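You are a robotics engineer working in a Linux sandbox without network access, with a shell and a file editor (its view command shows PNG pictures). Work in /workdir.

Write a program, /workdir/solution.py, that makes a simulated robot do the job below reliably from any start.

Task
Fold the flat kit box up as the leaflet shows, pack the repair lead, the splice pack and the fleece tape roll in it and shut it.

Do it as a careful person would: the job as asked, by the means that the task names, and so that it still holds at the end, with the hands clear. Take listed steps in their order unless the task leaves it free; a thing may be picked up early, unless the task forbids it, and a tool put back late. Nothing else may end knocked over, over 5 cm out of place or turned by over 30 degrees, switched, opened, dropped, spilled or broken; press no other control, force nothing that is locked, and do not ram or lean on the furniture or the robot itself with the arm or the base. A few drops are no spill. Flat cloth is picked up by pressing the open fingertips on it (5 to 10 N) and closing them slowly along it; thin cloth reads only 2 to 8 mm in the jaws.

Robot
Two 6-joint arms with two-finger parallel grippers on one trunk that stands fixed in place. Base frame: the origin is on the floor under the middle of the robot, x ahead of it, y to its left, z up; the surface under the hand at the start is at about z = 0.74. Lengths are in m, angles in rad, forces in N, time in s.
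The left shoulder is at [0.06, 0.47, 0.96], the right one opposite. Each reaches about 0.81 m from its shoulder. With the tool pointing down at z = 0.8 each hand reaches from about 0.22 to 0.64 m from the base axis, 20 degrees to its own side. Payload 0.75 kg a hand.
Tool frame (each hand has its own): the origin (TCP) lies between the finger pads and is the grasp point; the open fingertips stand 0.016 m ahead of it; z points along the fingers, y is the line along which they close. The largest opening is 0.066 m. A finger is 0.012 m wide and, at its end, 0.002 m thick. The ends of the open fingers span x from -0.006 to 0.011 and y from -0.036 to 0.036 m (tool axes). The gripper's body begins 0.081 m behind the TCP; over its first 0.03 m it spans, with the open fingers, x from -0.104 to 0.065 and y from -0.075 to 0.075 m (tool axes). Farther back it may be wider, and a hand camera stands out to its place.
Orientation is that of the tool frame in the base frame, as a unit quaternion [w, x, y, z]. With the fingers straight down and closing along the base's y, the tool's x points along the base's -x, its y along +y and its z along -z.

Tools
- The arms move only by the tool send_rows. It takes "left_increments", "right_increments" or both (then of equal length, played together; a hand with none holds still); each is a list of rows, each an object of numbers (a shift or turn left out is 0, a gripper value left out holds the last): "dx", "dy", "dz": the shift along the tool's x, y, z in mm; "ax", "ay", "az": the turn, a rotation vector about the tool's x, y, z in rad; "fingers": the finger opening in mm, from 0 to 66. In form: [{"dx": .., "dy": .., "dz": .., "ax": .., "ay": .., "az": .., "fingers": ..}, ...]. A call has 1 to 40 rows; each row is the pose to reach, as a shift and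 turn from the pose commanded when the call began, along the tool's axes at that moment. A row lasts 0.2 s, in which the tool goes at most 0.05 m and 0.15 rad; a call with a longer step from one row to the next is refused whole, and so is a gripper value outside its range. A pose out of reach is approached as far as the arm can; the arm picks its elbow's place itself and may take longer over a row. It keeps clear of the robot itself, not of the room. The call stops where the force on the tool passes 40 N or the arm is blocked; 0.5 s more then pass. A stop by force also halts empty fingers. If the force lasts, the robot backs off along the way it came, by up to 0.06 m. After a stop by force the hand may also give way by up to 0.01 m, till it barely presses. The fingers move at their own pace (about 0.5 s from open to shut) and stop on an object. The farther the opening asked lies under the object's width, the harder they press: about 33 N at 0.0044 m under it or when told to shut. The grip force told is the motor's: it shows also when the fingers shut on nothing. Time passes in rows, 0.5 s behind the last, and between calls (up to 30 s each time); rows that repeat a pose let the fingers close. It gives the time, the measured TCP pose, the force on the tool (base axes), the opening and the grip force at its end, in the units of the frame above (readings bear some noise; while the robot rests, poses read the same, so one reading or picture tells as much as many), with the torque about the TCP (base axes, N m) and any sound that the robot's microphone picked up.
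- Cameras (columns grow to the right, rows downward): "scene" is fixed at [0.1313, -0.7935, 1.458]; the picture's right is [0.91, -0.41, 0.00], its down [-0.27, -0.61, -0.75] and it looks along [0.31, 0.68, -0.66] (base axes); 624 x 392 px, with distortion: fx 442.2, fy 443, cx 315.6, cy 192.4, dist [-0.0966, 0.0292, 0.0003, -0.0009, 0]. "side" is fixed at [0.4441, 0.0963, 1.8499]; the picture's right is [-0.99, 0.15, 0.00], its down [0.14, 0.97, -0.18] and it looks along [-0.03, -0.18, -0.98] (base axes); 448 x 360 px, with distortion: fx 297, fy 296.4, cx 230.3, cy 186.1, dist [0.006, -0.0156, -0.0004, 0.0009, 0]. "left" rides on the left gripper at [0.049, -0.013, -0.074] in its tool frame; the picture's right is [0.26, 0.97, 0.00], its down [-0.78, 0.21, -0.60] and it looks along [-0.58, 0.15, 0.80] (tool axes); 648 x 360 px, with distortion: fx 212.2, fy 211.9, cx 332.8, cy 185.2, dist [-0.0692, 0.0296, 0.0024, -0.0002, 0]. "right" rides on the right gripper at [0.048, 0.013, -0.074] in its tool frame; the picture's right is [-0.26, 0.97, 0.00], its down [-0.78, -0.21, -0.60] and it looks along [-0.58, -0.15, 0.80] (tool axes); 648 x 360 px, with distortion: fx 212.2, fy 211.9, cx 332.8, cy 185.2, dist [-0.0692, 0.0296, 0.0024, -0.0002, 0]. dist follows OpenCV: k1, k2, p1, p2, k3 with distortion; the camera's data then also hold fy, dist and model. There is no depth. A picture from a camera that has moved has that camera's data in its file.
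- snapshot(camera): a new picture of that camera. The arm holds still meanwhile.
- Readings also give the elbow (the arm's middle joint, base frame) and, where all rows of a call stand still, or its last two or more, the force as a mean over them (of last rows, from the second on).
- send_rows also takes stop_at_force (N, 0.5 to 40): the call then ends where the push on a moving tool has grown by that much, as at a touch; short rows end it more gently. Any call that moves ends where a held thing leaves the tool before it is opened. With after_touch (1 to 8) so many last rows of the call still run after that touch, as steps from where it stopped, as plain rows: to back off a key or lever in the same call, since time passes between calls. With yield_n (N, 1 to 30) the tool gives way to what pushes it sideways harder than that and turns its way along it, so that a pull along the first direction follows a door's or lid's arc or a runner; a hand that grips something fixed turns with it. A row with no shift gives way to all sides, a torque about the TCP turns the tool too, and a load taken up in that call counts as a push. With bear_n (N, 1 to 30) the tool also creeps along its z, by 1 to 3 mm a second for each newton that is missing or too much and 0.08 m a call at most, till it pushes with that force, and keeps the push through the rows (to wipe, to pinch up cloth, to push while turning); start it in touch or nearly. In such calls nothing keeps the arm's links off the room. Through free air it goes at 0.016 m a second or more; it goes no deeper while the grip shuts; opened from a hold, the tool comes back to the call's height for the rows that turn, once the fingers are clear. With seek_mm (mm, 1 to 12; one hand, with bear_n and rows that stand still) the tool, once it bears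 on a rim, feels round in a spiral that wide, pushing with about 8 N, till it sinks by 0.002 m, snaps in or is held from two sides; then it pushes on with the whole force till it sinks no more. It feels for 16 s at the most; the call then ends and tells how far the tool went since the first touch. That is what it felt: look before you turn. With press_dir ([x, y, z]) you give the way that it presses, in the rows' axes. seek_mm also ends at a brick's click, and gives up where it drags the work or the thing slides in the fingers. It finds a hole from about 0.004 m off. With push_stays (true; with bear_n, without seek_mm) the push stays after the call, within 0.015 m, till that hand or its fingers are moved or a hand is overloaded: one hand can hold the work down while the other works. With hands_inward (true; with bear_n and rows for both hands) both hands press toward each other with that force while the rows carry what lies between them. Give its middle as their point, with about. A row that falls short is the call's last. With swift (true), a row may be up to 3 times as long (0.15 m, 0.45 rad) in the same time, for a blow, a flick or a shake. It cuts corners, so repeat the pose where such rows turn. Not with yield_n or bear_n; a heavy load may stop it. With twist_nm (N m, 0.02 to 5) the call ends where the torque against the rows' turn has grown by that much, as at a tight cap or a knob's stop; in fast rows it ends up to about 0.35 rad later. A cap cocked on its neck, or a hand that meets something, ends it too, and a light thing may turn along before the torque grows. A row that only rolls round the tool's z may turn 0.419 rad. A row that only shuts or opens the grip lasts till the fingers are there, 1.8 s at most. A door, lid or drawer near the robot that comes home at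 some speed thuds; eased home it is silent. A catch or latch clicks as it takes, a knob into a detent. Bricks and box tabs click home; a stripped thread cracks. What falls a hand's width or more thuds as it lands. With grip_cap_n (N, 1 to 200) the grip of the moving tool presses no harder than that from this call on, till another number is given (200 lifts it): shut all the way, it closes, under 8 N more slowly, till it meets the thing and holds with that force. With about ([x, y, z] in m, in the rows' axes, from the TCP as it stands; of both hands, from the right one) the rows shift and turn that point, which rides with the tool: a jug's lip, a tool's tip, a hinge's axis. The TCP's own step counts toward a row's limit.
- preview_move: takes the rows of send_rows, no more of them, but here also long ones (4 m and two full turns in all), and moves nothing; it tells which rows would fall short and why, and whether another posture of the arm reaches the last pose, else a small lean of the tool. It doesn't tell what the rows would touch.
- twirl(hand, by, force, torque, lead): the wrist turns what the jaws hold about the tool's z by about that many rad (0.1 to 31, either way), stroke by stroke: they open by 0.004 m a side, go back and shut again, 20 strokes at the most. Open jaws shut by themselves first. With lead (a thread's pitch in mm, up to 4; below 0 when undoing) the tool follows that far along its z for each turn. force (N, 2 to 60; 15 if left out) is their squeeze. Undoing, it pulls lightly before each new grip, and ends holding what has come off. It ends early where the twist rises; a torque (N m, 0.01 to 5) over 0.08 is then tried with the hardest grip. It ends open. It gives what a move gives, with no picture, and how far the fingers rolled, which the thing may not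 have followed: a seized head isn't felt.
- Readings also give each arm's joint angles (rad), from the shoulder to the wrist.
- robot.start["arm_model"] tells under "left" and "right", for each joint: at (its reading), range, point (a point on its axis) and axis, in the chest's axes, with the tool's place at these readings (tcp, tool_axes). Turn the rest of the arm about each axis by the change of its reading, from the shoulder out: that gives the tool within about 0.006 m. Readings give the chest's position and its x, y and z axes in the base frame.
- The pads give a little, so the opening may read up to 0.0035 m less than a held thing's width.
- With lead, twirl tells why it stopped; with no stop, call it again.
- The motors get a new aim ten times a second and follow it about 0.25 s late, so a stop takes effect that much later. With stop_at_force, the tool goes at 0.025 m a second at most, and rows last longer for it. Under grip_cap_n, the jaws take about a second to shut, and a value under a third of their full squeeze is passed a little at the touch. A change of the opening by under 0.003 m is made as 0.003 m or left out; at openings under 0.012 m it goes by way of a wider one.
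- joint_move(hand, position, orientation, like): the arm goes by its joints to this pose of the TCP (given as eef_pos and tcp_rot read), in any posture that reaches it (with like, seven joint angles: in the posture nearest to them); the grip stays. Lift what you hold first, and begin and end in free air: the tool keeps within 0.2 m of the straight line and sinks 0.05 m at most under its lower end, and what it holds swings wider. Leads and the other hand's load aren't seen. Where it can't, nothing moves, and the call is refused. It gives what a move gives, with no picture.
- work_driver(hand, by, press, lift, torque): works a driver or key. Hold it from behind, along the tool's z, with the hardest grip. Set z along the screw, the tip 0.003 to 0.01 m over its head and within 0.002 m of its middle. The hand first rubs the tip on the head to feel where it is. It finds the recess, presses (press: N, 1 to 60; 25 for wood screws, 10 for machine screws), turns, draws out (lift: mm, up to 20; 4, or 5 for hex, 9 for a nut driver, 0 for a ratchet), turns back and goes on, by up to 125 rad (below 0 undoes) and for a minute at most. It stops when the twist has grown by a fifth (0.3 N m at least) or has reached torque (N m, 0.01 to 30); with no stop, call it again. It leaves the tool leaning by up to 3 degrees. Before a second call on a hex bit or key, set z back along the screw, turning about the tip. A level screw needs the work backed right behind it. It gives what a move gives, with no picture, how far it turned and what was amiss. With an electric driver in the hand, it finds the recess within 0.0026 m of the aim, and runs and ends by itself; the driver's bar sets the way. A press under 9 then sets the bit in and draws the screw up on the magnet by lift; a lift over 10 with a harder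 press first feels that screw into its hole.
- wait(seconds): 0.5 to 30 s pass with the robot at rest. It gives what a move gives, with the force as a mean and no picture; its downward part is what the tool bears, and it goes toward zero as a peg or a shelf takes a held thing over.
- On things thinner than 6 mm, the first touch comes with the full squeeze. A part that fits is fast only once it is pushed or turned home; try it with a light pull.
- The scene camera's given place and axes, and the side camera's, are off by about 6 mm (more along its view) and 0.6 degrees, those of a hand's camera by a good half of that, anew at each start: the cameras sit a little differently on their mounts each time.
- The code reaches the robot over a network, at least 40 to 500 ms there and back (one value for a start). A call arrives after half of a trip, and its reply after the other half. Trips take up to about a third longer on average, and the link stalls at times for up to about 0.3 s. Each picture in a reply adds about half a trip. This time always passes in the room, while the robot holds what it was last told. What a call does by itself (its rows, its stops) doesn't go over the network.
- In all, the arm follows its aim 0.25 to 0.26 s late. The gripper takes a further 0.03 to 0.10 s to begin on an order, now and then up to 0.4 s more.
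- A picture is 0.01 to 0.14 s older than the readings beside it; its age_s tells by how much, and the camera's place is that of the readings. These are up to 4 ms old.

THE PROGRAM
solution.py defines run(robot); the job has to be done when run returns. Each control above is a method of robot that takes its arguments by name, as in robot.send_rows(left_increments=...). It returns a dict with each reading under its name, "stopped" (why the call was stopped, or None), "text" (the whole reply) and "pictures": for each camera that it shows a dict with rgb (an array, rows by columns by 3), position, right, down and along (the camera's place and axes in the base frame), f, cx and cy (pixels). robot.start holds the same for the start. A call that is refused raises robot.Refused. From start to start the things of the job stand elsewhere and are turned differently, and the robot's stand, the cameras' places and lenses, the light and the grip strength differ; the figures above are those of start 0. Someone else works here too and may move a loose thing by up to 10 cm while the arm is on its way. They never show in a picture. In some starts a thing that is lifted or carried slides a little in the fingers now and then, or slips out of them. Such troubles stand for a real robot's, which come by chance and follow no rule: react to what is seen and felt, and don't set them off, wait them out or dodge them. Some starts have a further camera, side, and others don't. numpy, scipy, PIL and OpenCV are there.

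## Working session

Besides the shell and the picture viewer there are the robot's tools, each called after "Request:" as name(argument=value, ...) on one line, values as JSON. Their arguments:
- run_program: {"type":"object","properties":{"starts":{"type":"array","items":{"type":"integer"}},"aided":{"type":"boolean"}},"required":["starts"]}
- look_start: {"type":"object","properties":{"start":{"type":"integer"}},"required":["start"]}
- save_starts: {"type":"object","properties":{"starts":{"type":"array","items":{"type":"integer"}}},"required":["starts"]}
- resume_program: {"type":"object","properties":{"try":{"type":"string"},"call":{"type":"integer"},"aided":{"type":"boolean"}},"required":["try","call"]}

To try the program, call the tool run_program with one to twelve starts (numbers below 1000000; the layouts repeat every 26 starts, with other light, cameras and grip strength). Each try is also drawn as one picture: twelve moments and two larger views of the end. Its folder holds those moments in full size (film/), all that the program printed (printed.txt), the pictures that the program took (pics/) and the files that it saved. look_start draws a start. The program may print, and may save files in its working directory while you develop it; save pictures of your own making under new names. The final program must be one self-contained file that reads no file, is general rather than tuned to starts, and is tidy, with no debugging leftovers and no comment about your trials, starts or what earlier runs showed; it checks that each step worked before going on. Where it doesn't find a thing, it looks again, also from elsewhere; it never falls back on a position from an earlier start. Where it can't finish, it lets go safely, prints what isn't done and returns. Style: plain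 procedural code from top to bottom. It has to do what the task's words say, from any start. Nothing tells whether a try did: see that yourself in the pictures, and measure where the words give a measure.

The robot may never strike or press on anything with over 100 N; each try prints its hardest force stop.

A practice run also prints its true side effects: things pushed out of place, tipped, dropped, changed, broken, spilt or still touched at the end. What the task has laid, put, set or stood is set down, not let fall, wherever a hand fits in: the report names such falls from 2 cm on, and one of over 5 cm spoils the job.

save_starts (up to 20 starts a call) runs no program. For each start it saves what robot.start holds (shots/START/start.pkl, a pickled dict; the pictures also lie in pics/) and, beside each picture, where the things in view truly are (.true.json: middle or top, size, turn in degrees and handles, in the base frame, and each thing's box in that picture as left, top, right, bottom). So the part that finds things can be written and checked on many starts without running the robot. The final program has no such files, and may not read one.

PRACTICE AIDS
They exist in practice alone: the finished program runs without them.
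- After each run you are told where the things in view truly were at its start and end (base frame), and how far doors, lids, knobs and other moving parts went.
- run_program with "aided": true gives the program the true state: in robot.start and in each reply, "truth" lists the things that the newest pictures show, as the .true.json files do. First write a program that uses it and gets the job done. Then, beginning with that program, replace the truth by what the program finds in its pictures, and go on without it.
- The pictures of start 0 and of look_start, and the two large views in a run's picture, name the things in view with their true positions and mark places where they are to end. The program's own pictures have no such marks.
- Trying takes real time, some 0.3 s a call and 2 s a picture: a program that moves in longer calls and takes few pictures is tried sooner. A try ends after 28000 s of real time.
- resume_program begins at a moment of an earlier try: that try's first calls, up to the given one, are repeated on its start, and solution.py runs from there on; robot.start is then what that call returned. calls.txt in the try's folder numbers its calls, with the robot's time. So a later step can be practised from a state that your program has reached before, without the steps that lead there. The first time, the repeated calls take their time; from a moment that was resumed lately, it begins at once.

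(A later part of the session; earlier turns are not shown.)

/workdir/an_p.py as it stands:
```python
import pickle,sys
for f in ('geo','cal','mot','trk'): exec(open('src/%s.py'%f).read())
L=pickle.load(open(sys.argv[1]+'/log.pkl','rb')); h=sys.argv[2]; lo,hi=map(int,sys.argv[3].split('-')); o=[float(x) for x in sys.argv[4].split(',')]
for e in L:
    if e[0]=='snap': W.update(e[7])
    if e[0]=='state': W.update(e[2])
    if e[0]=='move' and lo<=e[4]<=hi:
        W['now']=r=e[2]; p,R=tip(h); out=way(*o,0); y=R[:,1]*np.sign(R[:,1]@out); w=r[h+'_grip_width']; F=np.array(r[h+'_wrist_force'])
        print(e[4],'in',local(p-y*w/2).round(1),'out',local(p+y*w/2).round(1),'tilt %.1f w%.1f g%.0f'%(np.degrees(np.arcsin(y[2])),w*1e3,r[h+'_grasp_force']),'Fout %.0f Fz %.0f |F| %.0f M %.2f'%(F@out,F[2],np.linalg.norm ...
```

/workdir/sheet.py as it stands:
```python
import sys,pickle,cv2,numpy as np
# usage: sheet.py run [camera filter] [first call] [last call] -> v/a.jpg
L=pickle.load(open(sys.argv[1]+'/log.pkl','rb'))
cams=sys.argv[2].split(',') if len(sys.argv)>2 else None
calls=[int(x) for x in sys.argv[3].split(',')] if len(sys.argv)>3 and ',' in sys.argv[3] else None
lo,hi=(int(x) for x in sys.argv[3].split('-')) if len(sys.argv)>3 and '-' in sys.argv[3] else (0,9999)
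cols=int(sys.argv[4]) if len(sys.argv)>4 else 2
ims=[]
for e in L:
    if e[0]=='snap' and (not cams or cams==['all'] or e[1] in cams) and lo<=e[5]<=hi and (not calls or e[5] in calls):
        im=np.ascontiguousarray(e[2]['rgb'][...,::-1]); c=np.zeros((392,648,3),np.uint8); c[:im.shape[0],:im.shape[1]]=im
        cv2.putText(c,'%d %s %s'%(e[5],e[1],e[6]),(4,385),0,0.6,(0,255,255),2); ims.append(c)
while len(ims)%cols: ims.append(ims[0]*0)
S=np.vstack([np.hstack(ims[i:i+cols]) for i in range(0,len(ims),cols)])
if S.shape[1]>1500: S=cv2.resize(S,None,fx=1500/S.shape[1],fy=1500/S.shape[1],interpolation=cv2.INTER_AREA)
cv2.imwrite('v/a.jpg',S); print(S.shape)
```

Request:
resume_program(try="069_start110", call=550, aided=true)

```text
start 110: the program ran to its end; ended at 1374 s after 360 calls; force stops 2, the hardest at 41 N; side effects: none; picture: runs/071_start110/film.png
truly, at the start (base frame, m): flat kit box middle [0.422, -0.007, 0.741], turned 178.0 degrees; repair lead middle [0.487, 0.393, 0.75], turned -32.0 degrees; flat kit box inside top [0.422, -0.009, 0.743], turned 178.0 degrees; splice pack middle [0.55, 0.284, 0.751], turned 5.0 degrees; fleece tape roll middle [0.373, -0.49, 0.749], turned -101.0 degrees; flat kit box back wall middle [0.416, -0.133, 0.741], turned to -0.0 degrees (shut 90.0, open 0.0); flat kit box inner wall middle [0.429, 0.173, 0.741], turned to 0.0 degrees (shut 90.0, open 0.0); flat kit box lid middle [0.411, -0.253, 0.741], turned to 0.0 degrees (shut 90.0, open 0.0); flat kit box right back ear middle [0.291, -0.127, 0.741], turned to 0.0 degrees (shut 90.0, open 0.0); flat kit box wall top middle [0.428, 0.146, 0.741], turned to -0.0 degrees (shut 90.0, open 0.0); flat kit box right front ear middle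 [0.302, 0.125, 0.741], turned to -0.0 degrees (shut 90.0, open 0.0); flat kit box front wall middle [0.427, 0.118, 0.741], turned to -0.0 degrees (shut 90.0, open 0.0); flat kit box right lid wing middle [0.295, -0.252, 0.741], turned to 0.0 degrees (shut 90.0, open 0.0); flat kit box left back ear middle [0.542, -0.138, 0.741], turned to 0.0 degrees (shut 90.0, open 0.0); flat kit box left lid wing middle [0.527, -0.262, 0.741], turned to 0.0 degrees (shut 90.0, open 0.0); flat kit box right side middle [0.296, -0.002, 0.741], turned to 0.0 degrees (shut 90.0, open 0.0)
truly, at the end (base frame, m): flat kit box middle [0.401, 0.01, 0.741], turned -179.0 degrees; repair lead middle [0.353, 0.006, 0.753], turned 94.0 degrees; flat kit box inside top [0.401, 0.009, 0.743], turned -179.0 degrees; splice pack middle [0.441, 0.046, 0.754], turned -89.0 degrees; fleece tape roll middle [0.444, -0.04, 0.752], turned -33.0 degrees; flat kit box wall top middle [0.4, 0.109, 0.79], turned to 88.1 degrees (shut 90.0, open 0.0); flat kit box front wall middle [0.4, 0.112, 0.766], turned to 89.4 degrees (shut 90.0, open 0.0); flat kit box inner wall middle [0.4, 0.105, 0.766], turned to 91.0 degrees (shut 90.0, open 0.0); flat kit box left front ear middle [0.472, 0.11, 0.766], turned to 89.6 degrees (shut 90.0, open 0.0); flat kit box lid flap middle [0.4, 0.1, 0.763], turned to 85.3 degrees (shut 90.0, open 0.0); flat kit box back wall middle [0.403, -0.092, 0.766], turned to 87.5 degrees (shut 90.0, open 0.0); flat kit box right front ear middle [0.327, 0.107, 0.766], turned to 89.6 degrees (shut 90.0, open 0.0); flat kit box left back ear middle [0.478, -0.087, 0.766], turned to 89.4 degrees (shut 90.0, open 0.0); flat kit box right back ear middle [0.329, -0.09, 0.766], turned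 to 89.4 degrees (shut 90.0, open 0.0)
truly, parts that move: flat kit box back wall turns from 90 (shut) to 0 (open) degrees: -0 at the start, -13.1 to 90.6 on the way, 87.5 at the end; flat kit box inner wall turns from 90 (shut) to 0 (open) degrees: 0 at the start, 0 to 110.3 on the way, 91 at the end; flat kit box lid turns from 90 (shut) to 0 (open) degrees: 0 at the start, -7.1 to 94.4 on the way, 94.4 at the end; flat kit box right back ear turns from 90 (shut) to 0 (open) degrees: 0 at the start, -17.6 to 155.8 on the way, 89.4 at the end; flat kit box wall top turns from 90 (shut) to 0 (open) degrees: -0 at the start, -0.1 to 98.4 on the way, 88.1 at the end; flat kit box right front ear turns from 90 (shut) to 0 (open) degrees: -0 at the start, -17.6 to 137 on the way, 89.6 at the end; flat kit box front wall turns from 90 (shut) to 0 (open) degrees: -0 at the start, -0 to 90.8 on the way, 89.4 at the end; flat kit box right lid wing turns from 90 (shut) to 0 (open) degrees: 0 at the start, 0 to 160 on the way, 95.1 at the end
7#828 8#903 t1373 stops 2
```

```bash
cd /workdir && grep -v "^tuck\|^lid\|^stop\|^on \|^off\|^home\|^free\|^60\|^under" runs/071_start110/trace.txt | cut -c1-130 | tail -70
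```

```text
  call 607 stopped in row 1 (left hand): force at 40 N 
  call 608 stopped in row 7 (left hand): force at 41 N 
fit #613 q0.73 410 126 180.0 d2 -2 0.0 ba 36/36 li -3/-1?
  front #619 w8.3 g28 F8
fit #624 q0.74 401 2 180.3 d1 -1 -0.7 ba 35/36? li -1/-1
  spot #627 repair 0.87 [342. 264.] 189 d [ 3. -1.] z750 t0
  spot #629 repair 0.80 [342. 262.] 189 d [ 3. -3.] z750 t0
  grip repair lead #633 w37.4 g17 F8
fit #636 q0.83 401 6 180.6 d1 3 -0.4
  put repair lead #641 w37.4 g17 F5
fit #645 q0.59 401 2 180.3 d1 -1 -0.7
  spot #646 repair 0.81 [362.  -0.] 92 d [ 2. -0.] z753 t0
  spot #649 splice 0.85 [581. 480.] 0 d [ 4. -4.] z751 t0
  spot #651 splice 0.81 [582. 480.] 0 d [ 5. -4.] z751 t0
  grip splice pack #655 w44.6 g17 F6
fit #658 q0.81 402 3 180.4 d2 0 -0.6
fit #664 q0.57 402 1 180.3 d2 -2 -0.7
  spot #665 splice 0.09 [399. 162.] 16 d [-43. -26.] z751 t0
  spot #665 repair 0.76 [363.  -0.] 94 d [ 3. -0.] z753 t0
  spot #681 splice 0.78 [444. 184.] 0 d [ 2. -4.] z751 t0
  spot #683 splice 0.87 [444. 184.] 0 d [ 2. -4.] z751 t0
  spot #685 splice 0.83 [444. 185.] 0 d [ 2. -3.] z751 t0
  grip splice pack #689 w44.6 g15 F6
fit #692 q0.82 401 2 180.4 d1 -1 -0.6
  put splice pack #697 w44.6 g16 F24
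fit #701 q0.64 402 0 180.1 d1 -3 -0.9
  spot #702 repair 0.81 [363.  -1.] 92 d [ 3. -1.] z753 t0
  spot #702 splice 0.84 [439.  36.] 269 d [ 1. -3.] z754 t0
  spot #705 fleece 0.74 [ 369. -492.] 0 d [-4. -2.] z749 t0
  spot #707 fleece 0.75 [ 368. -493.] 0 d [-5. -3.] z749 t0
  grip fleece tape roll #711 w54.6 g19 F4
fit #714 q0.79 403 1 180.1 d2 -2 -0.9
fit #720 q0.65 401 -2 180.3 d0 -5 -0.7
  spot #721 fleece 0.00 [ 427. -270.] 0 d [ 18. -27.] z788 t13
  spot #721 repair 0.76 [362.  -5.] 91 d [ 2. -5.] z753 t0
  spot #737 fleece 0.59 [ 405. -235.] 0 d [-4.  8.] z788 t13
  spot #739 fleece 0.48 [ 415. -242.] 0 d [6. 1.] z788 t13
fit #742 q0.79 402 2 180.2 d1 -1 -0.8 ba 17/16? li -5/-3
  front #748 w8.3 g28 F16
fit #753 q0.78 400 133 179.8 d2 -3 -0.2 ba 13/12 li -5/-3?
  spot #755 fleece 0.34 [ 405. -111.] 0 d [0. 3.] z778 t9
  spot #769 fleece 0.53 [403. -99.] 0 d [-2. 15.] z778 t9
  spot #771 fleece 0.66 [ 409. -114.] 0 d [4. 0.] z778 t9
  spot #773 fleece 0.27 [ 406. -119.] 0 d [ 1. -5.] z778 t9
fit #778 q0.78 400 134 179.7 d2 -2 -0.3 ba 11/12 li -3/-3?
  front #784 w8.5 g28 F9
fit #789 q0.79 400 -1 180.5 d0 -2 -0.5 ba 5/12? li -4/-3?
  spot #792 fleece 0.18 [369. -49.] 0 d [-40. 202.] z760 t2
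  spot #806 fleece 0.79 [ 406. -253.] 0 d [-3. -2.] z760 t2
  spot #808 fleece 0.80 [ 411. -253.] 0 d [ 2. -2.] z760 t2
  spot #810 fleece 0.71 [ 412. -254.] 0 d [ 3. -3.] z760 t2
  grip fleece tape roll #814 w54.9 g18 F6
fit #817 q0.72 402 0 180.2 d2 -1 -0.8
  put fleece tape roll #822 w54.9 g19 F8
fit #826 q0.72 401 -2 180.0 d1 -3 -1.0
  spot #827 repair 0.79 [362.  -7.] 91 d [ 2. -5.] z753 t0
  spot #827 fleece 0.80 [443. -51.] 0 d [ 2. -3.] z752 t0
== True Fbe=91 Ffe=90 Fs=90 Nbe=92 Nfe=90 Ns=90 bw=1 fw=89 in=88 lid=-1 top=91 |400 1 741 -179 t0
== 8 shut the lid #828 t1214
fit #831 q0.79 401 -0 180.5 d1 -1 -0.5 ba 1/1? li -2/-1?
fit #842 q0.81 398 43 180.3 d1 -1 -0.7
  front #851 w8.5 g28 F8
fit #866 q0.81 403 2 179.9 d2 -1 -0.1 ba 37/0? li -2/-1
  front #872 w8.3 g28 F6
  NEAR 11 call 883
fit #902 q0.82 403 9 180.8 d2 -1 -0.2 ba 88/88 li 91/94
  spot #902 repair 0.21 [ 386. -103.] 182 d [  33. -109.] z753 t0
  spot #902 fleece 0.21 [370. -92.] 0 d [-74. -52.] z752 t0
== True Fbe=89 Ffe=90 Fs=90 Nbe=89 Nfe=90 bw=88 flap=85 fw=89 in=91 lid=94 top=88 |401 10 741 -179 t0
== end Fbe=89 Ffe=90 Nbe=89 Nfe=90 bw=88 flap=85 fw=89 in=91 top=88 |401 10 741 -179 t0
```

```bash
cd /workdir && head -30 runs/071_start110/trace.txt | cut -c1-130; python3 an_p.py runs/071_start110 left 600-611 0,1 | cut -c1-120; python3 sheet.py runs/071_start110 left 564-613 4
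```

```text
== 7 pack the three things #550 t850
  spot #553 repair 0.89 [488. 390.] 326 d [ 1. -3.] z750 t0
  spot #555 repair 0.80 [487. 390.] 328 d [ 0. -3.] z750 t0
  grip repair lead #559 w37.4 g17 F5
fit #562 q0.83 403 4 180.3 d1 -0 -0.7
fit #568 q0.58 403 2 180.2 d1 -1 -0.8
  spot #569 repair 0.10 [402. 159.] 16 d [60. -2.] z750 t0
  spot #585 repair 0.61 [349. 155.] 186 d [ 7. -6.] z750 t0
  spot #587 repair 0.93 [346. 160.] 188 d [ 4. -1.] z750 t0
fit #590 q0.72 402 1 180.2 d0 -2 -0.8 ba 36/37? li -1/-1
  front #596 w8.3 g28 F6
fit #601 q0.71 398 133 179.8 d1 -1 -0.2 ba 34/36 li 0/-1?
  spot #603 repair 0.56 [342. 263.] 184 d [ 3. -2.] z750 t0
  spot #605 repair 0.72 [343. 261.] 189 d [ 4. -4.] z750 t0
  resync [  0. -13.   0.   0.   0.  -5.] #606 w64.7 g0 F25
  call 607 stopped in row 1 (left hand): force at 40 N 
  call 608 stopped in row 7 (left hand): force at 41 N 
fit #613 q0.73 410 126 180.0 d2 -2 0.0 ba 36/36 li -3/-1?
  front #619 w8.3 g28 F8
fit #624 q0.74 401 2 180.3 d1 -1 -0.7 ba 35/36? li -1/-1
  spot #627 repair 0.87 [342. 264.] 189 d [ 3. -1.] z750 t0
  spot #629 repair 0.80 [342. 262.] 189 d [ 3. -3.] z750 t0
  grip repair lead #633 w37.4 g17 F8
fit #636 q0.83 401 6 180.6 d1 3 -0.4
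  put repair lead #641 w37.4 g17 F5
fit #645 q0.59 401 2 180.3 d1 -1 -0.7
  spot #646 repair 0.81 [362.  -0.] 92 d [ 2. -0.] z753 t0
  spot #649 splice 0.85 [581. 480.] 0 d [ 4. -4.] z751 t0
  spot #651 splice 0.81 [582. 480.] 0 d [ 5. -4.] z751 t0
  grip splice pack #655 w44.6 g17 F6
600 in [  29.3 -280.8  153.3] out [ -34.5 -280.6  153.2] tilt -0.1 w63.8 g0 Fout 4 Fz -6 |F| 10 M -0.01
602 in [-39.7 -61.  119.2] out [-86.7 -17.8 118.7] tilt -0.5 w63.8 g0 Fout -10 Fz -1 |F| 12 M 0.31
604 in [ -57.7 -158.2   56. ] out [-53.3 -94.6  56.4] tilt 0.4 w63.8 g0 Fout 2 Fz 5 |F| 5 M -0.23
606 in [ -56.5 -155.3   49. ] out [-47.2 -91.3  50.5] tilt 1.3 w64.7 g0 Fout -3 Fz 24 |F| 25 M 0.61
607 in [ -54.4 -155.4   48.1] out [-44.6 -90.1  50.1] tilt 1.7 w66.0 g0 Fout -0 Fz -0 |F| 1 M 0.42
608 in [ -51.4 -151.7   46.7] out [-42.1 -86.8  49.9] tilt 2.8 w65.7 g0 Fout -1 Fz 3 |F| 3 M 0.47
609 in [ -51.2 -152.2   46.7] out [-41.7 -87.   49.9] tilt 2.8 w65.9 g0 Fout 5 Fz 6 |F| 10 M 0.12
610 in [ -50.7 -151.5   79. ] out [-40.3 -86.4  82.2] tilt 2.8 w66.0 g0 Fout -1 Fz -8 |F| 8 M 0.20
611 in [ -50.8 -150.6   80.7] out [-40.4 -85.5  83.8] tilt 2.7 w66.0 g0 Fout -1 Fz -9 |F| 9 M 0.22
(681, 1500, 3)
```

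View /workdir/v/a.jpg

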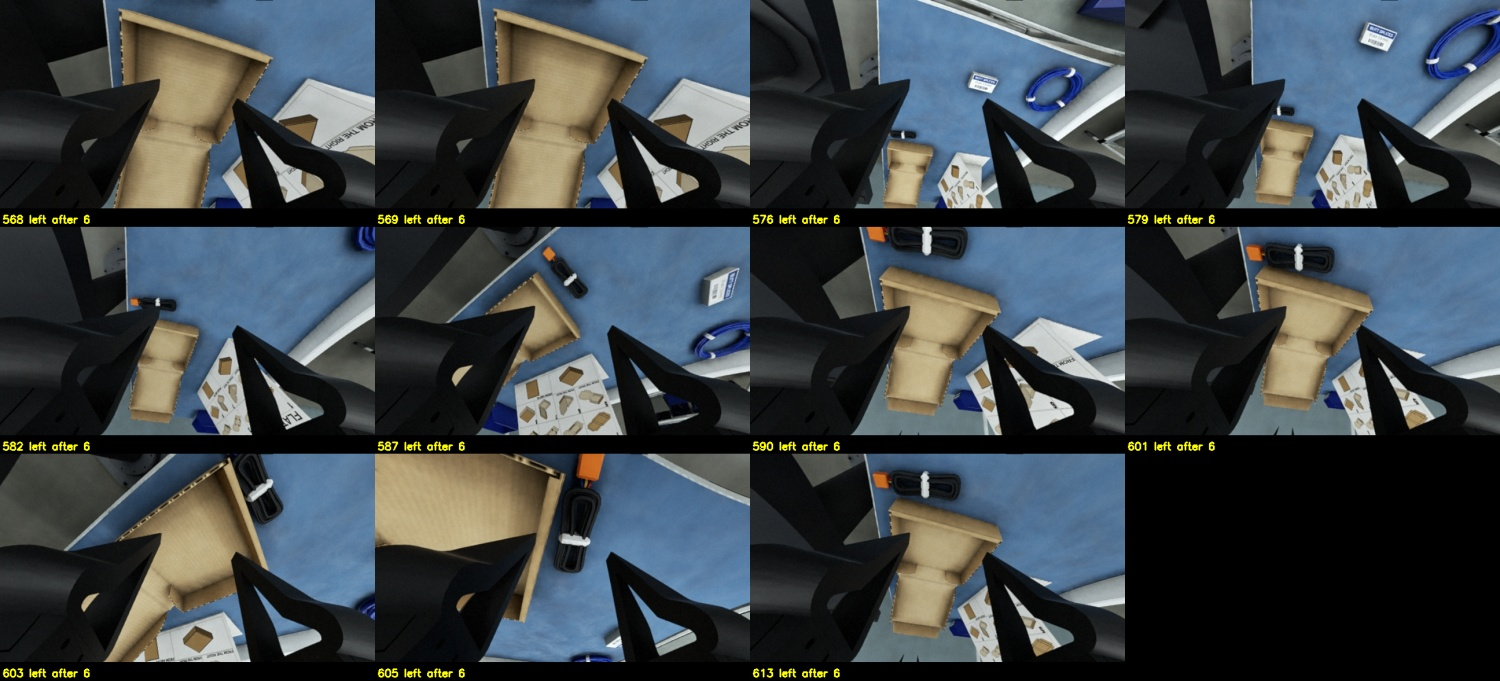

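```bash
cd /workdir && ls && wc -l src/*.py && cat mk.py && cat src/job.py
```

```text
__pycache__
an1.py
an10.py
an11.py
an2.py
an3.py
an4.py
an5.py
an6.py
an7.py
an8.py
an9.py
an_b.py
an_carve.py
an_d.py
an_e.py
an_f.py
an_i.py
an_j.py
an_j2.py
an_j3.py
an_k.py
an_l.py
an_lay.py
an_lay2.py
an_m.py
an_p.py
an_r.py
an_s.py
an_t.py
an_u.py
b.sh
clean_066.py
geo0.py
jt.py
keep_055.py
mk.py
pics
psheet.py
rect0.py
runs
sheet.py
shots
sm.sh
solution.py
src
src_068
start0
tk.sh
tr.sh
v
   184 src/cal.py
   107 src/dev.py
    16 src/e1.py
    10 src/e10.py
    13 src/e11.py
    10 src/e12.py
    13 src/e13.py
    13 src/e14.py
    10 src/e15.py
    22 src/e16.py
    25 src/e17.py
    22 src/e18.py
    11 src/e19.py
    28 src/e2.py
    23 src/e20.py
    15 src/e21.py
    25 src/e22.py
     7 src/e23.py
     6 src/e24.py
     5 src/e25.py
     5 src/e26.py
     9 src/e27.py
     5 src/e28.py
    26 src/e29.py
    15 src/e3.py
    10 src/e30.py
     2 src/e31.py
    21 src/e32.py
     3 src/e33.py
    23 src/e4.py
    28 src/e5.py
    35 src/e6.py
    28 src/e7.py
     9 src/e8.py
    15 src/e9.py
   382 src/fold.py
   243 src/fold_old.py
   251 src/fold_sweep.py
   111 src/geo.py
   171 src/job.py
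    71 src/lib0.py
   124 src/lid.py
    99 src/lid_v1.py
   190 src/mot.py
    76 src/mot0.py
   264 src/pack.py
   106 src/see.py
    11 src/t1.py
    19 src/t2.py
   195 src/trk.py
    44 src/vis0.py
  3156 total
"""Builds the clean solution.py from src."""
import re
text=''
for f in ('geo','cal','mot','trk','see','fold','lid','pack','job'):
    text+=open('/workdir/src/%s.py'%f).read().strip('\n')+'\n\n\n'
out=[]
for l in text.split('\n'):
    if re.match(r"\s*(note\w*|show)\(",l) or l.startswith(('import pickle','LOG =','np.set_printoptions')): continue
    out.append(l)
text='\n'.join(out).rstrip('\n')+'\n'
open('/workdir/solution.py','w').write(text)
compile(text,'solution.py','exec')


def find_box():
    """Finds the blank, and calibrates the arms and their cameras on its outline."""
    pics = [prepare(pic, name, W['now']) for name, pic in W['now']['pictures'].items()]
    W['box'] = find_blank(pics)
    if W['box'] is not None:
        calibrate(pics, (30, 25, 20, 12, 8, 5, 4, 3, 3))
    W['aim'] = {h: (*tip(h), 66) for h in HANDS}
    for x, y, z, yaw, roll, pitch in ((0.36, 0.2, 0.92, 1.5, 0, 0), (0.46, 0.16, 0.88, 2.2, 0.2, 0.3), (0.36, 0.16, 0.86, 0.6, -0.3, 0.1),
                                      (0.40, 0.2, 0.90, 1.5, 0.5, 0.3), (0.40, 0.16, 0.85, 1.5, -0.5, 0)):
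        follow({h: [(vec(x, -SIGN[h] * y, z), rz(SIGN[h] * yaw) @ ry(-pitch) @ rx(SIGN[h] * roll) @ np.diag([-1.0, 1, -1]), 66)]
                for h in HANDS}, 0.04, 0.13)
        for h in HANDS:
            learn_lag(h)
        pics += [snap(h) for h in HANDS]
    if W['box'] is None:
        W['box'] = find_blank(pics)
        if W['box'] is None:
            return False
        calibrate(pics, (30, 25))
    misses = calibrate(pics, (20, 12, 8, 5, 4, 3, 3, 3))
    note_cal(misses)
    W['aim'] = {h: (*tip(h), 66) for h in HANDS}
    W['front'], W['back'] = take_sides()
    return len(misses) > 8 and np.median([miss for _, _, miss in misses]) < 1


def make_room():
    search(list(THINGS))
    clear_way(False)
    survey()
    return keep_station(FOLDING, 0.43) and clear_way(True)


def fold_sides():
    survey()
    return crease_up(W['front'], 'near side', 144, 78) and crease_up(W['front'], 'far side', 151, 78)


def fold_ears():
    for h, end in ((W['front'], ' front ear'), (W['back'], ' back ear')):
        for attempt in range(4):
            open_ears = [side + end for side in ('near', 'far') if W['fold'][side + end] < 68]
            if not open_ears:
                break
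            if attempt == 3:
                return False
            keep_station(FOLDING)
            travel({h: lookout(h, 0, 260)})
            hold_down(other(h), 0, -end_of(h) * 40)
            for name in open_ears:
                fold_ear(h, name, 140 if h == W['front'] else 152)
            if h == W['back']:
                right_side(h, 1)
                right_side(h, -1)
            travel({h: lookout(h, 0, 200)}, 70)
            survey({'near side': (60, 96), 'far side': (60, 96), **dict.fromkeys(open_ears, (-30, 104))})
    return True


def fold_front():
    h = W['front']
    for attempt in range(4):
        keep_station(FOLDING)
        if W['fold']['front'] > 25:
            break
        raise_front(h)
        survey({'front': (0, 70)})
    travel({h: lookout(h, 0, 260)}, 130)
    if W['fold']['front'] <= 25 or not grip_wall(other(h), -1, 45):
        return False
    stand_front(h)
    roll_front(h)
    locked = lock_front(h)
    for hand in HANDS:
        move(hand, W['aim'][hand][0], None, 30, push={hand: np.zeros(3)})
    rise(HANDS)
    W['fold'].update({'front': 90, 'top': 82, 'inner': 98, 'near side': 90, 'far side': 90, 'near front ear': 90, 'far front ear': 90})
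    survey()
    return locked


def fold_lid_flaps():
    h = W['back']
    return crease_up(h, 'near wing', 153, 85) and crease_up(h, 'far wing', 153, 85) and crease_up(h, 'flap', 105, 50)


def lift_lid():
    h, holder = W['back'], W['front']
    for attempt in range(3):
        keep_station(FOLDING)
        raised = raise_lid(h)
        follow({h: [(at(0, 440, 170), None, None)]})
        step_aside(h)
        if raised:
            carry_box(holder, station(PACKING))
        let_go(holder, 36)
        shift_box(PACKING)
        if W['fold']['back'] > 25:
            return True
    return False


def pack_things():
    tape_end = 1 if local(approach(W['things'].get('fleece tape roll', (0.4, -0.4)))[1])[1] > 0 else -1
    W['ends'] = {'fleece tape roll': tape_end, 'splice pack': -tape_end}
    for attempt in range(20):
        name = next((name for name in THINGS if not packed(name)), None)
        if not name:
            return True
        for h in HANDS:
            if name not in W['things'] or h != approach(W['things'][name])[0]:
                step_aside(h)
        if not inspect(name) or crowded(name):
            shift_box(LIFTING)
            set_aside(name)
            shift_box(PACKING)
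            if name not in W['things']:
                return False
            continue
        h = None if packed(name) else pick(name)
        if h:
            step_aside(other(h))
            look([other(h)])
            put(h, name, slot(name, h), 3)
            check_box(h, name)
    return False


def shut_box():
    h, holder = W['back'], W['front']
    for attempt in range(5):
        if W['fold']['back'] + W['fold']['lid'] < 150:
            shift_box(PACKING)
            if W['fold']['back'] < 20 and not lift_lid():
                return False
            if not grip_front(holder):
                let_go(holder, 36)
                continue
            shut_lid(h)
        tuck(holder)
        if lid_is_shut():
            return True
    return False


STEPS = (('find the box', find_box), ('make room for the blank', make_room), ('fold the sides up', fold_sides),
         ('fold the ears in', fold_ears), ('roll the front wall and lock it', fold_front),
         ('crease the wings and the flap', fold_lid_flaps), ('raise the back wall and the lid', lift_lid),
         ('pack the three things', pack_things), ('shut the lid', shut_box))


def stand_clear():
    """Opens the fingers and takes both hands away from the work."""
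    for h in HANDS:
        let_go(h, min(opening(h) + 25, 66))
        step_aside(h)


def run(robot):
    begin(robot)
    done = 0
    try:
        while done < len(STEPS) and STEPS[done][1]():
            done += 1
    except robot.Refused as refusal:
        print('A move was refused:', refusal)
    if done:
        stand_clear()
    print('Not done: ' + '; '.join(what for what, _ in STEPS[done:]) if done < len(STEPS) else 'The box is folded, packed and shut.')
```

```bash
cd /workdir && cat src/pack.py
```

```text
def downward(heading, lean=0, toward=(1, 0, 0)):
    """Tool axes that point down with the camera at this heading, leaning by degrees toward a direction."""
    return rv(np.cross(toward, UP) * np.radians(lean)) @ aim(-UP, rz(heading)[:, 0])


def approach(pose):
    """For a place on the bench: the hand on its side, the point, the way from that shoulder to it and how far it is."""
    h, p = HANDS[int(pose[1] < 0)], vec(pose[0], pose[1], TABLE)
    span = (p - SHOULDER[h]) * [1, 1, 0]
    return h, p, unit(span), np.linalg.norm(span)


def homeward(out):
    return np.arctan2(-out[1], -out[0])


def leaning(h, p, heading, least=0):
    """Tool axes that lean away from the shoulder no more than the fingertips need to reach p."""
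    for lean in range(least, 61, 2):
        R = downward(heading, lean, unit((p - SHOULDER[h]) * [1, 1, 0]))
        if stretch(h, p - R @ TIP, R) < 0.583:
            break
    return R


def go(h, goal, height=110):
    """Carries one hand across; over the lid, where that stands in the way."""
    start = W['aim'][h]
    outside = [local(pose[0])[1] > 200 for pose in (start, goal)]
    if W['fold']['back'] < 15 or outside[0] == outside[1]:
        return travel({h: goal}, height)
    outer, inner = (start, goal) if outside[0] else (goal, start)
    route = [above(outer, max(0, 150 - local(outer[0])[2])), (at(0, 400, 235), tool(0, 0, 180), None),
             (at(0, 200, 235), inner[1], None), above(inner, max(0, 80 - local(inner[0])[2]))]
    return follow({h: (route if outside[0] else route[::-1]) + [goal]}, 0.04, 0.14, push={h: np.zeros(3)})


def step_aside(h):
    go(h, (vec(0.42, -0.42 * SIGN[h], TABLE + 0.24), downward(-SIGN[h] * np.pi / 2), 66))
    learn_lag(h)


def view_bench(turn=0):
    """Pictures of both ends of the bench from several places."""
    for h in HANDS:
        step_aside(h)
    pics = [snap('scene')]
    for y in (0.56, 0.42, 0.28):
        follow({h: [(vec(0.44 + 0.08 * turn, -SIGN[h] * y, TABLE + 0.28), downward(-SIGN[h] * (np.pi / 2 + 0.5 * turn)), 66)]
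                for h in HANDS}, 0.045, 0.14)
        pics += [snap(h) for h in HANDS]
    for h in HANDS:
        step_aside(h)
    return pics


def search(names):
    for turn in (0, 1, -1):
        pics = view_bench(turn)
        if 'bench' not in W:
            W['bench'] = bare_bench(pics[1:])
        names = [name for name in names if not spot(name, pics)]
        if not names:
            break
    return not names


def inspect(name):
    """Looks at a thing from close by, and searches the bench where it is no longer there."""
    for attempt in range(3):
        if name not in W['things'] and not search([name]):
            return False
        h, p, out, distance = approach(W['things'][name])
        go(h, (p - out * max(0.015, distance - 0.55) + UP * (0.24 if crowded(name) else 0.12), downward(homeward(out)), 66))
        learn_lag(h)
        if spot(name, [snap(h)], p[:2], (130, 130)):
            return True
        del W['things'][name]
    return False


def footprint(name, pose, margin=0):
    """Points that cover a thing, and so many mm around it."""
    half = np.array(THINGS[name][:2]) / 2 + margin
    points = np.array([(u, v, 0) for u in np.linspace(-half[0], half[0], 9) for v in np.linspace(-half[1], half[1], 5)])
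    if name == 'fleece tape roll':
        points *= half[0] / np.maximum(np.linalg.norm(points, axis=1), half[0])[:, None]
    return placed(pose, points / 1e3)


def clearance(name, pose):
    """How many mm a thing at this pose lies from the other things."""
    own = footprint(name, pose)[:, None]
    return min([np.linalg.norm(own - footprint(n, p), axis=2).min() * 1e3 for n, p in W['things'].items() if n != name] + [100])


def off_blank(name, pose):
    """How many mm a thing at this pose lies from where the blank is, will be slid and will be worked on."""
    work = np.array([(a, b, 0) for a in (-180, 200) for b in (-250, 400)]) / 1e3
    corners = np.r_[placed(W['box'], np.c_[OUTLINE, 0 * OUTLINE[:, 0]]), placed(station(FOLDING), work)]
    hull = cv2.convexHull((corners[:, :2] * 1e3).astype(np.float32))
    return -max(cv2.pointPolygonTest(hull, tuple(p), True) for p in footprint(name, pose)[:, :2] * 1e3)


def free_spot(name, dragged):
    """The nearest pose on the bare bench that is in reach and out of the way; for a thing that is dragged, with a free path."""
    start, options = W['things'][name], []
    known = [footprint(n, p, 25) for n, p in W['things'].items()]
    for x in np.arange(0.36, 0.59, 0.02):
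        for y in np.arange(0.38, 0.67, 0.02) * np.sign(start[1]):
            for yaw in (start[2],) if dragged else (0, np.pi / 2):
                pose = vec(x, y, yaw)
                around = footprint(name, pose, 20)
                bare = W['bench'][tuple(np.round((around[:, :2] - BENCH_CORNER) / 0.005).astype(int).T)]
                bare |= np.linalg.norm(around[:, None] - np.vstack(known), axis=2).min(1) < 0.015
                lack = max(0, 55 - clearance(name, pose)) + max(0, 30 - off_blank(name, pose)) + 5 * (~bare).sum()
                if dragged:
                    lack += max(0, 25 - min(clearance(name, p) for p in np.linspace(start, pose, 9)[1:]))
                options.append((lack * 0.02 + np.linalg.norm(pose[:2] - start[:2]) + 10 * (approach(pose)[3] > 0.545), pose))
    return min(options, key=lambda option: option[0])[1]


def drag(name):
    """Draws a thing that is too far off to be gripped nearer, with both fingertips on its top."""
    h, p, out, _ = approach(W['things'][name])
    goal, top = free_spot(name, True), p + UP * (THINGS[name][2] + 4) / 1e3
    R, width = leaning(h, top, homeward(out), 20), 46 if name == 'fleece tape roll' else 24
    go(h, (top + UP * 0.05 - out * 0.03, R, width))
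    land({h: (top, R, width)}, (20, 8))
    bear(h, -UP * 8)
    move(h, vec(goal[0], goal[1], top[2]), step=0.012)
    note('drag', h)
    rise([h], 110)
    W['things'][name] = goal
    inspect(name)


def holding(h, name):
    return abs(opening(h) - THINGS[name][1]) < 6


def in_box(name, margin=0):
    a, b, _ = local(footprint(name, W['things'][name])).T
    return np.abs(a).max() < 98 - margin and -93 + margin < b.min() and b.max() < 101 - margin


def grip_pose(name):
    h, p, out, _ = approach(W['things'][name])
    boxed, yaw = in_box(name, -20), W['things'][name][2]
    if name == 'fleece tape roll':
        yaw = W['box'][2] + np.pi / 2 if boxed else homeward(out)
    wanted = np.arctan2(*way(0, end_of(h), 0)[1::-1]) if boxed else np.pi - SIGN[h] * 0.6
    p = p + UP * (0.005 + CARD * boxed)
    return p, leaning(h, p, wanted + (yaw - wanted + np.pi / 2) % np.pi - np.pi / 2), 66


def crowded(name):
    """Whether the box's raised parts leave the hand no room to take a thing from the bench."""
    p, R, _ = grip_pose(name)
    edges = in_room(box_state(), EDGE_POINTS, EDGE_OWNERS)
    x, y, z = ((edges[edges[:, 2] > TABLE + 0.015] - p) @ R).T * 1e3
    fingers = (np.abs(x) < 35) & (np.abs(y) < 55)
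    body = (z < -60) & ((np.abs(x) < 40) & (np.abs(y) < 88) | (np.abs(x + 27) < 100) & (np.abs(y) < 45))
    return not in_box(name, -20) and (fingers | body).any()


def pick(name):
    """Takes a thing up by its sides, or else draws it into reach; gives the hand that holds it, or None."""
    h, p, _, distance = approach(W['things'][name])
    if distance > 0.6 and not in_box(name, -20):
        return drag(name)
    first = grip_pose(name)
    follow({h: [above(first, 75), above(first, 50)]}, 0.04, 0.14)
    correct(h)
    if spot(name, [snap(h)], p[:2], (20, 20)) and np.linalg.norm(W['things'][name][:2] - p[:2]) < 0.012:
        grip = grip_pose(name)
        if land({h: grip}, (36, 25)) and miss_by(h)[2] < 0.007:
            follow({h: [(*grip[:2], 0)] * 5}, grip_cap_n=20)
            note('grip ' + name, h)
            W['load'], W['grip height'] = name, local(tip(h)[0])[2] - 3 * in_box(name, -20)
            if holding(h, name) and move(h, grip[0] + UP * 0.025, step=0.01) and holding(h, name):
                return h
            W['load'] = None
    let_go(h, 66)
    return None


def put(h, name, pose, floor=0):
    """Carries what the hand holds to a pose and sets it down there, or else where it was."""
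    places = [(pose, floor)] * 3 + [(vec(*W['things'][name][:2], np.arctan2(*W['aim'][h][1][1::-1, 0])), 3 * in_box(name, -20))] * 2
    for place, height in places:
        p = vec(place[0], place[1], TABLE + (height + np.clip(W['grip height'], 3, 9) - 1) / 1e3)
        goal = (p, leaning(h, p, place[2]), 0)
        if go(h, above(goal, 70), 80) or not holding(h, name):
            break
    carried = holding(h, name)
    if carried:
        correct(h)
        land({h: goal}, (45, 25, 10))
    W['things'][name], W['load'] = place if carried else vec(*tip(h)[0][:2], 0), None
    note('put ' + name, h)
    follow({h: [(W['aim'][h][0], None, THINGS[name][1] + 14)] * 3})
    rise([h], 75)


def set_aside(name):
    h = pick(name) if inspect(name) else None
    if h:
        pose = free_spot(name, False)
        put(h, name, vec(pose[0], pose[1], np.pi + pose[2] * SIGN[h]))
        inspect(name)


def clear_way(far_too):
    """Sets aside the things that lie in the way, and draws near those that are out of reach."""
    for attempt in range(15):
        distances = {name: approach(pose)[3] for name, pose in W['things'].items()}
        names = [name for name, pose in W['things'].items()
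                 if (off_blank(name, pose) < 15 and distances[name] <= 0.6) or (far_too and distances[name] > 0.575)]
        if not names:
            return True
        set_aside(min(names, key=distances.get))
    return False


def slot(name, h):
    """The pose in the box that is meant for a thing: the lead along the near side, each of the others toward its own end."""
    a, b = (-42, 4) if name == 'repair lead' else (40, W['ends'][name] * (47 if name == 'fleece tape roll' else 37) + 4)
    return vec(*at(a, b, 0)[:2], np.arctan2(*way(0, end_of(h), 0)[1::-1]))


def packed(name):
    return name in W['things'] and in_box(name, 6)


def check_box(h, last):
    """Looks into the box from the hand's end, and notes where the last thing put and those at that end lie."""
    go(h, (at(0, end_of(h) * 60, 140), tool(0, 0, end_of(h) * 90), 66))
    learn_lag(h)
    look([h])
    pic = snap(h)
    for name, pose in list(W['things'].items()):
        if name == last or in_box(name, -20) and local(approach(pose)[1])[1] * end_of(h) > -15:
            if not spot(name, [pic], pose[:2], (60, 60), 0.4):
                del W['things'][name]


def shift_box(offset):
    """Slides the open box to a station by its front wall."""
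    h = W['front']
    step_aside(other(h))
    for attempt in range(4):
        travel({h: lookout(h)})
        look([h], {'back': (0, 80), 'lid': (-6, 50)})
        if stands_at(station(offset)):
            return True
        if grip_front(h):
            carry_box(h, station(offset))
        let_go(h, 36)
    return False
```

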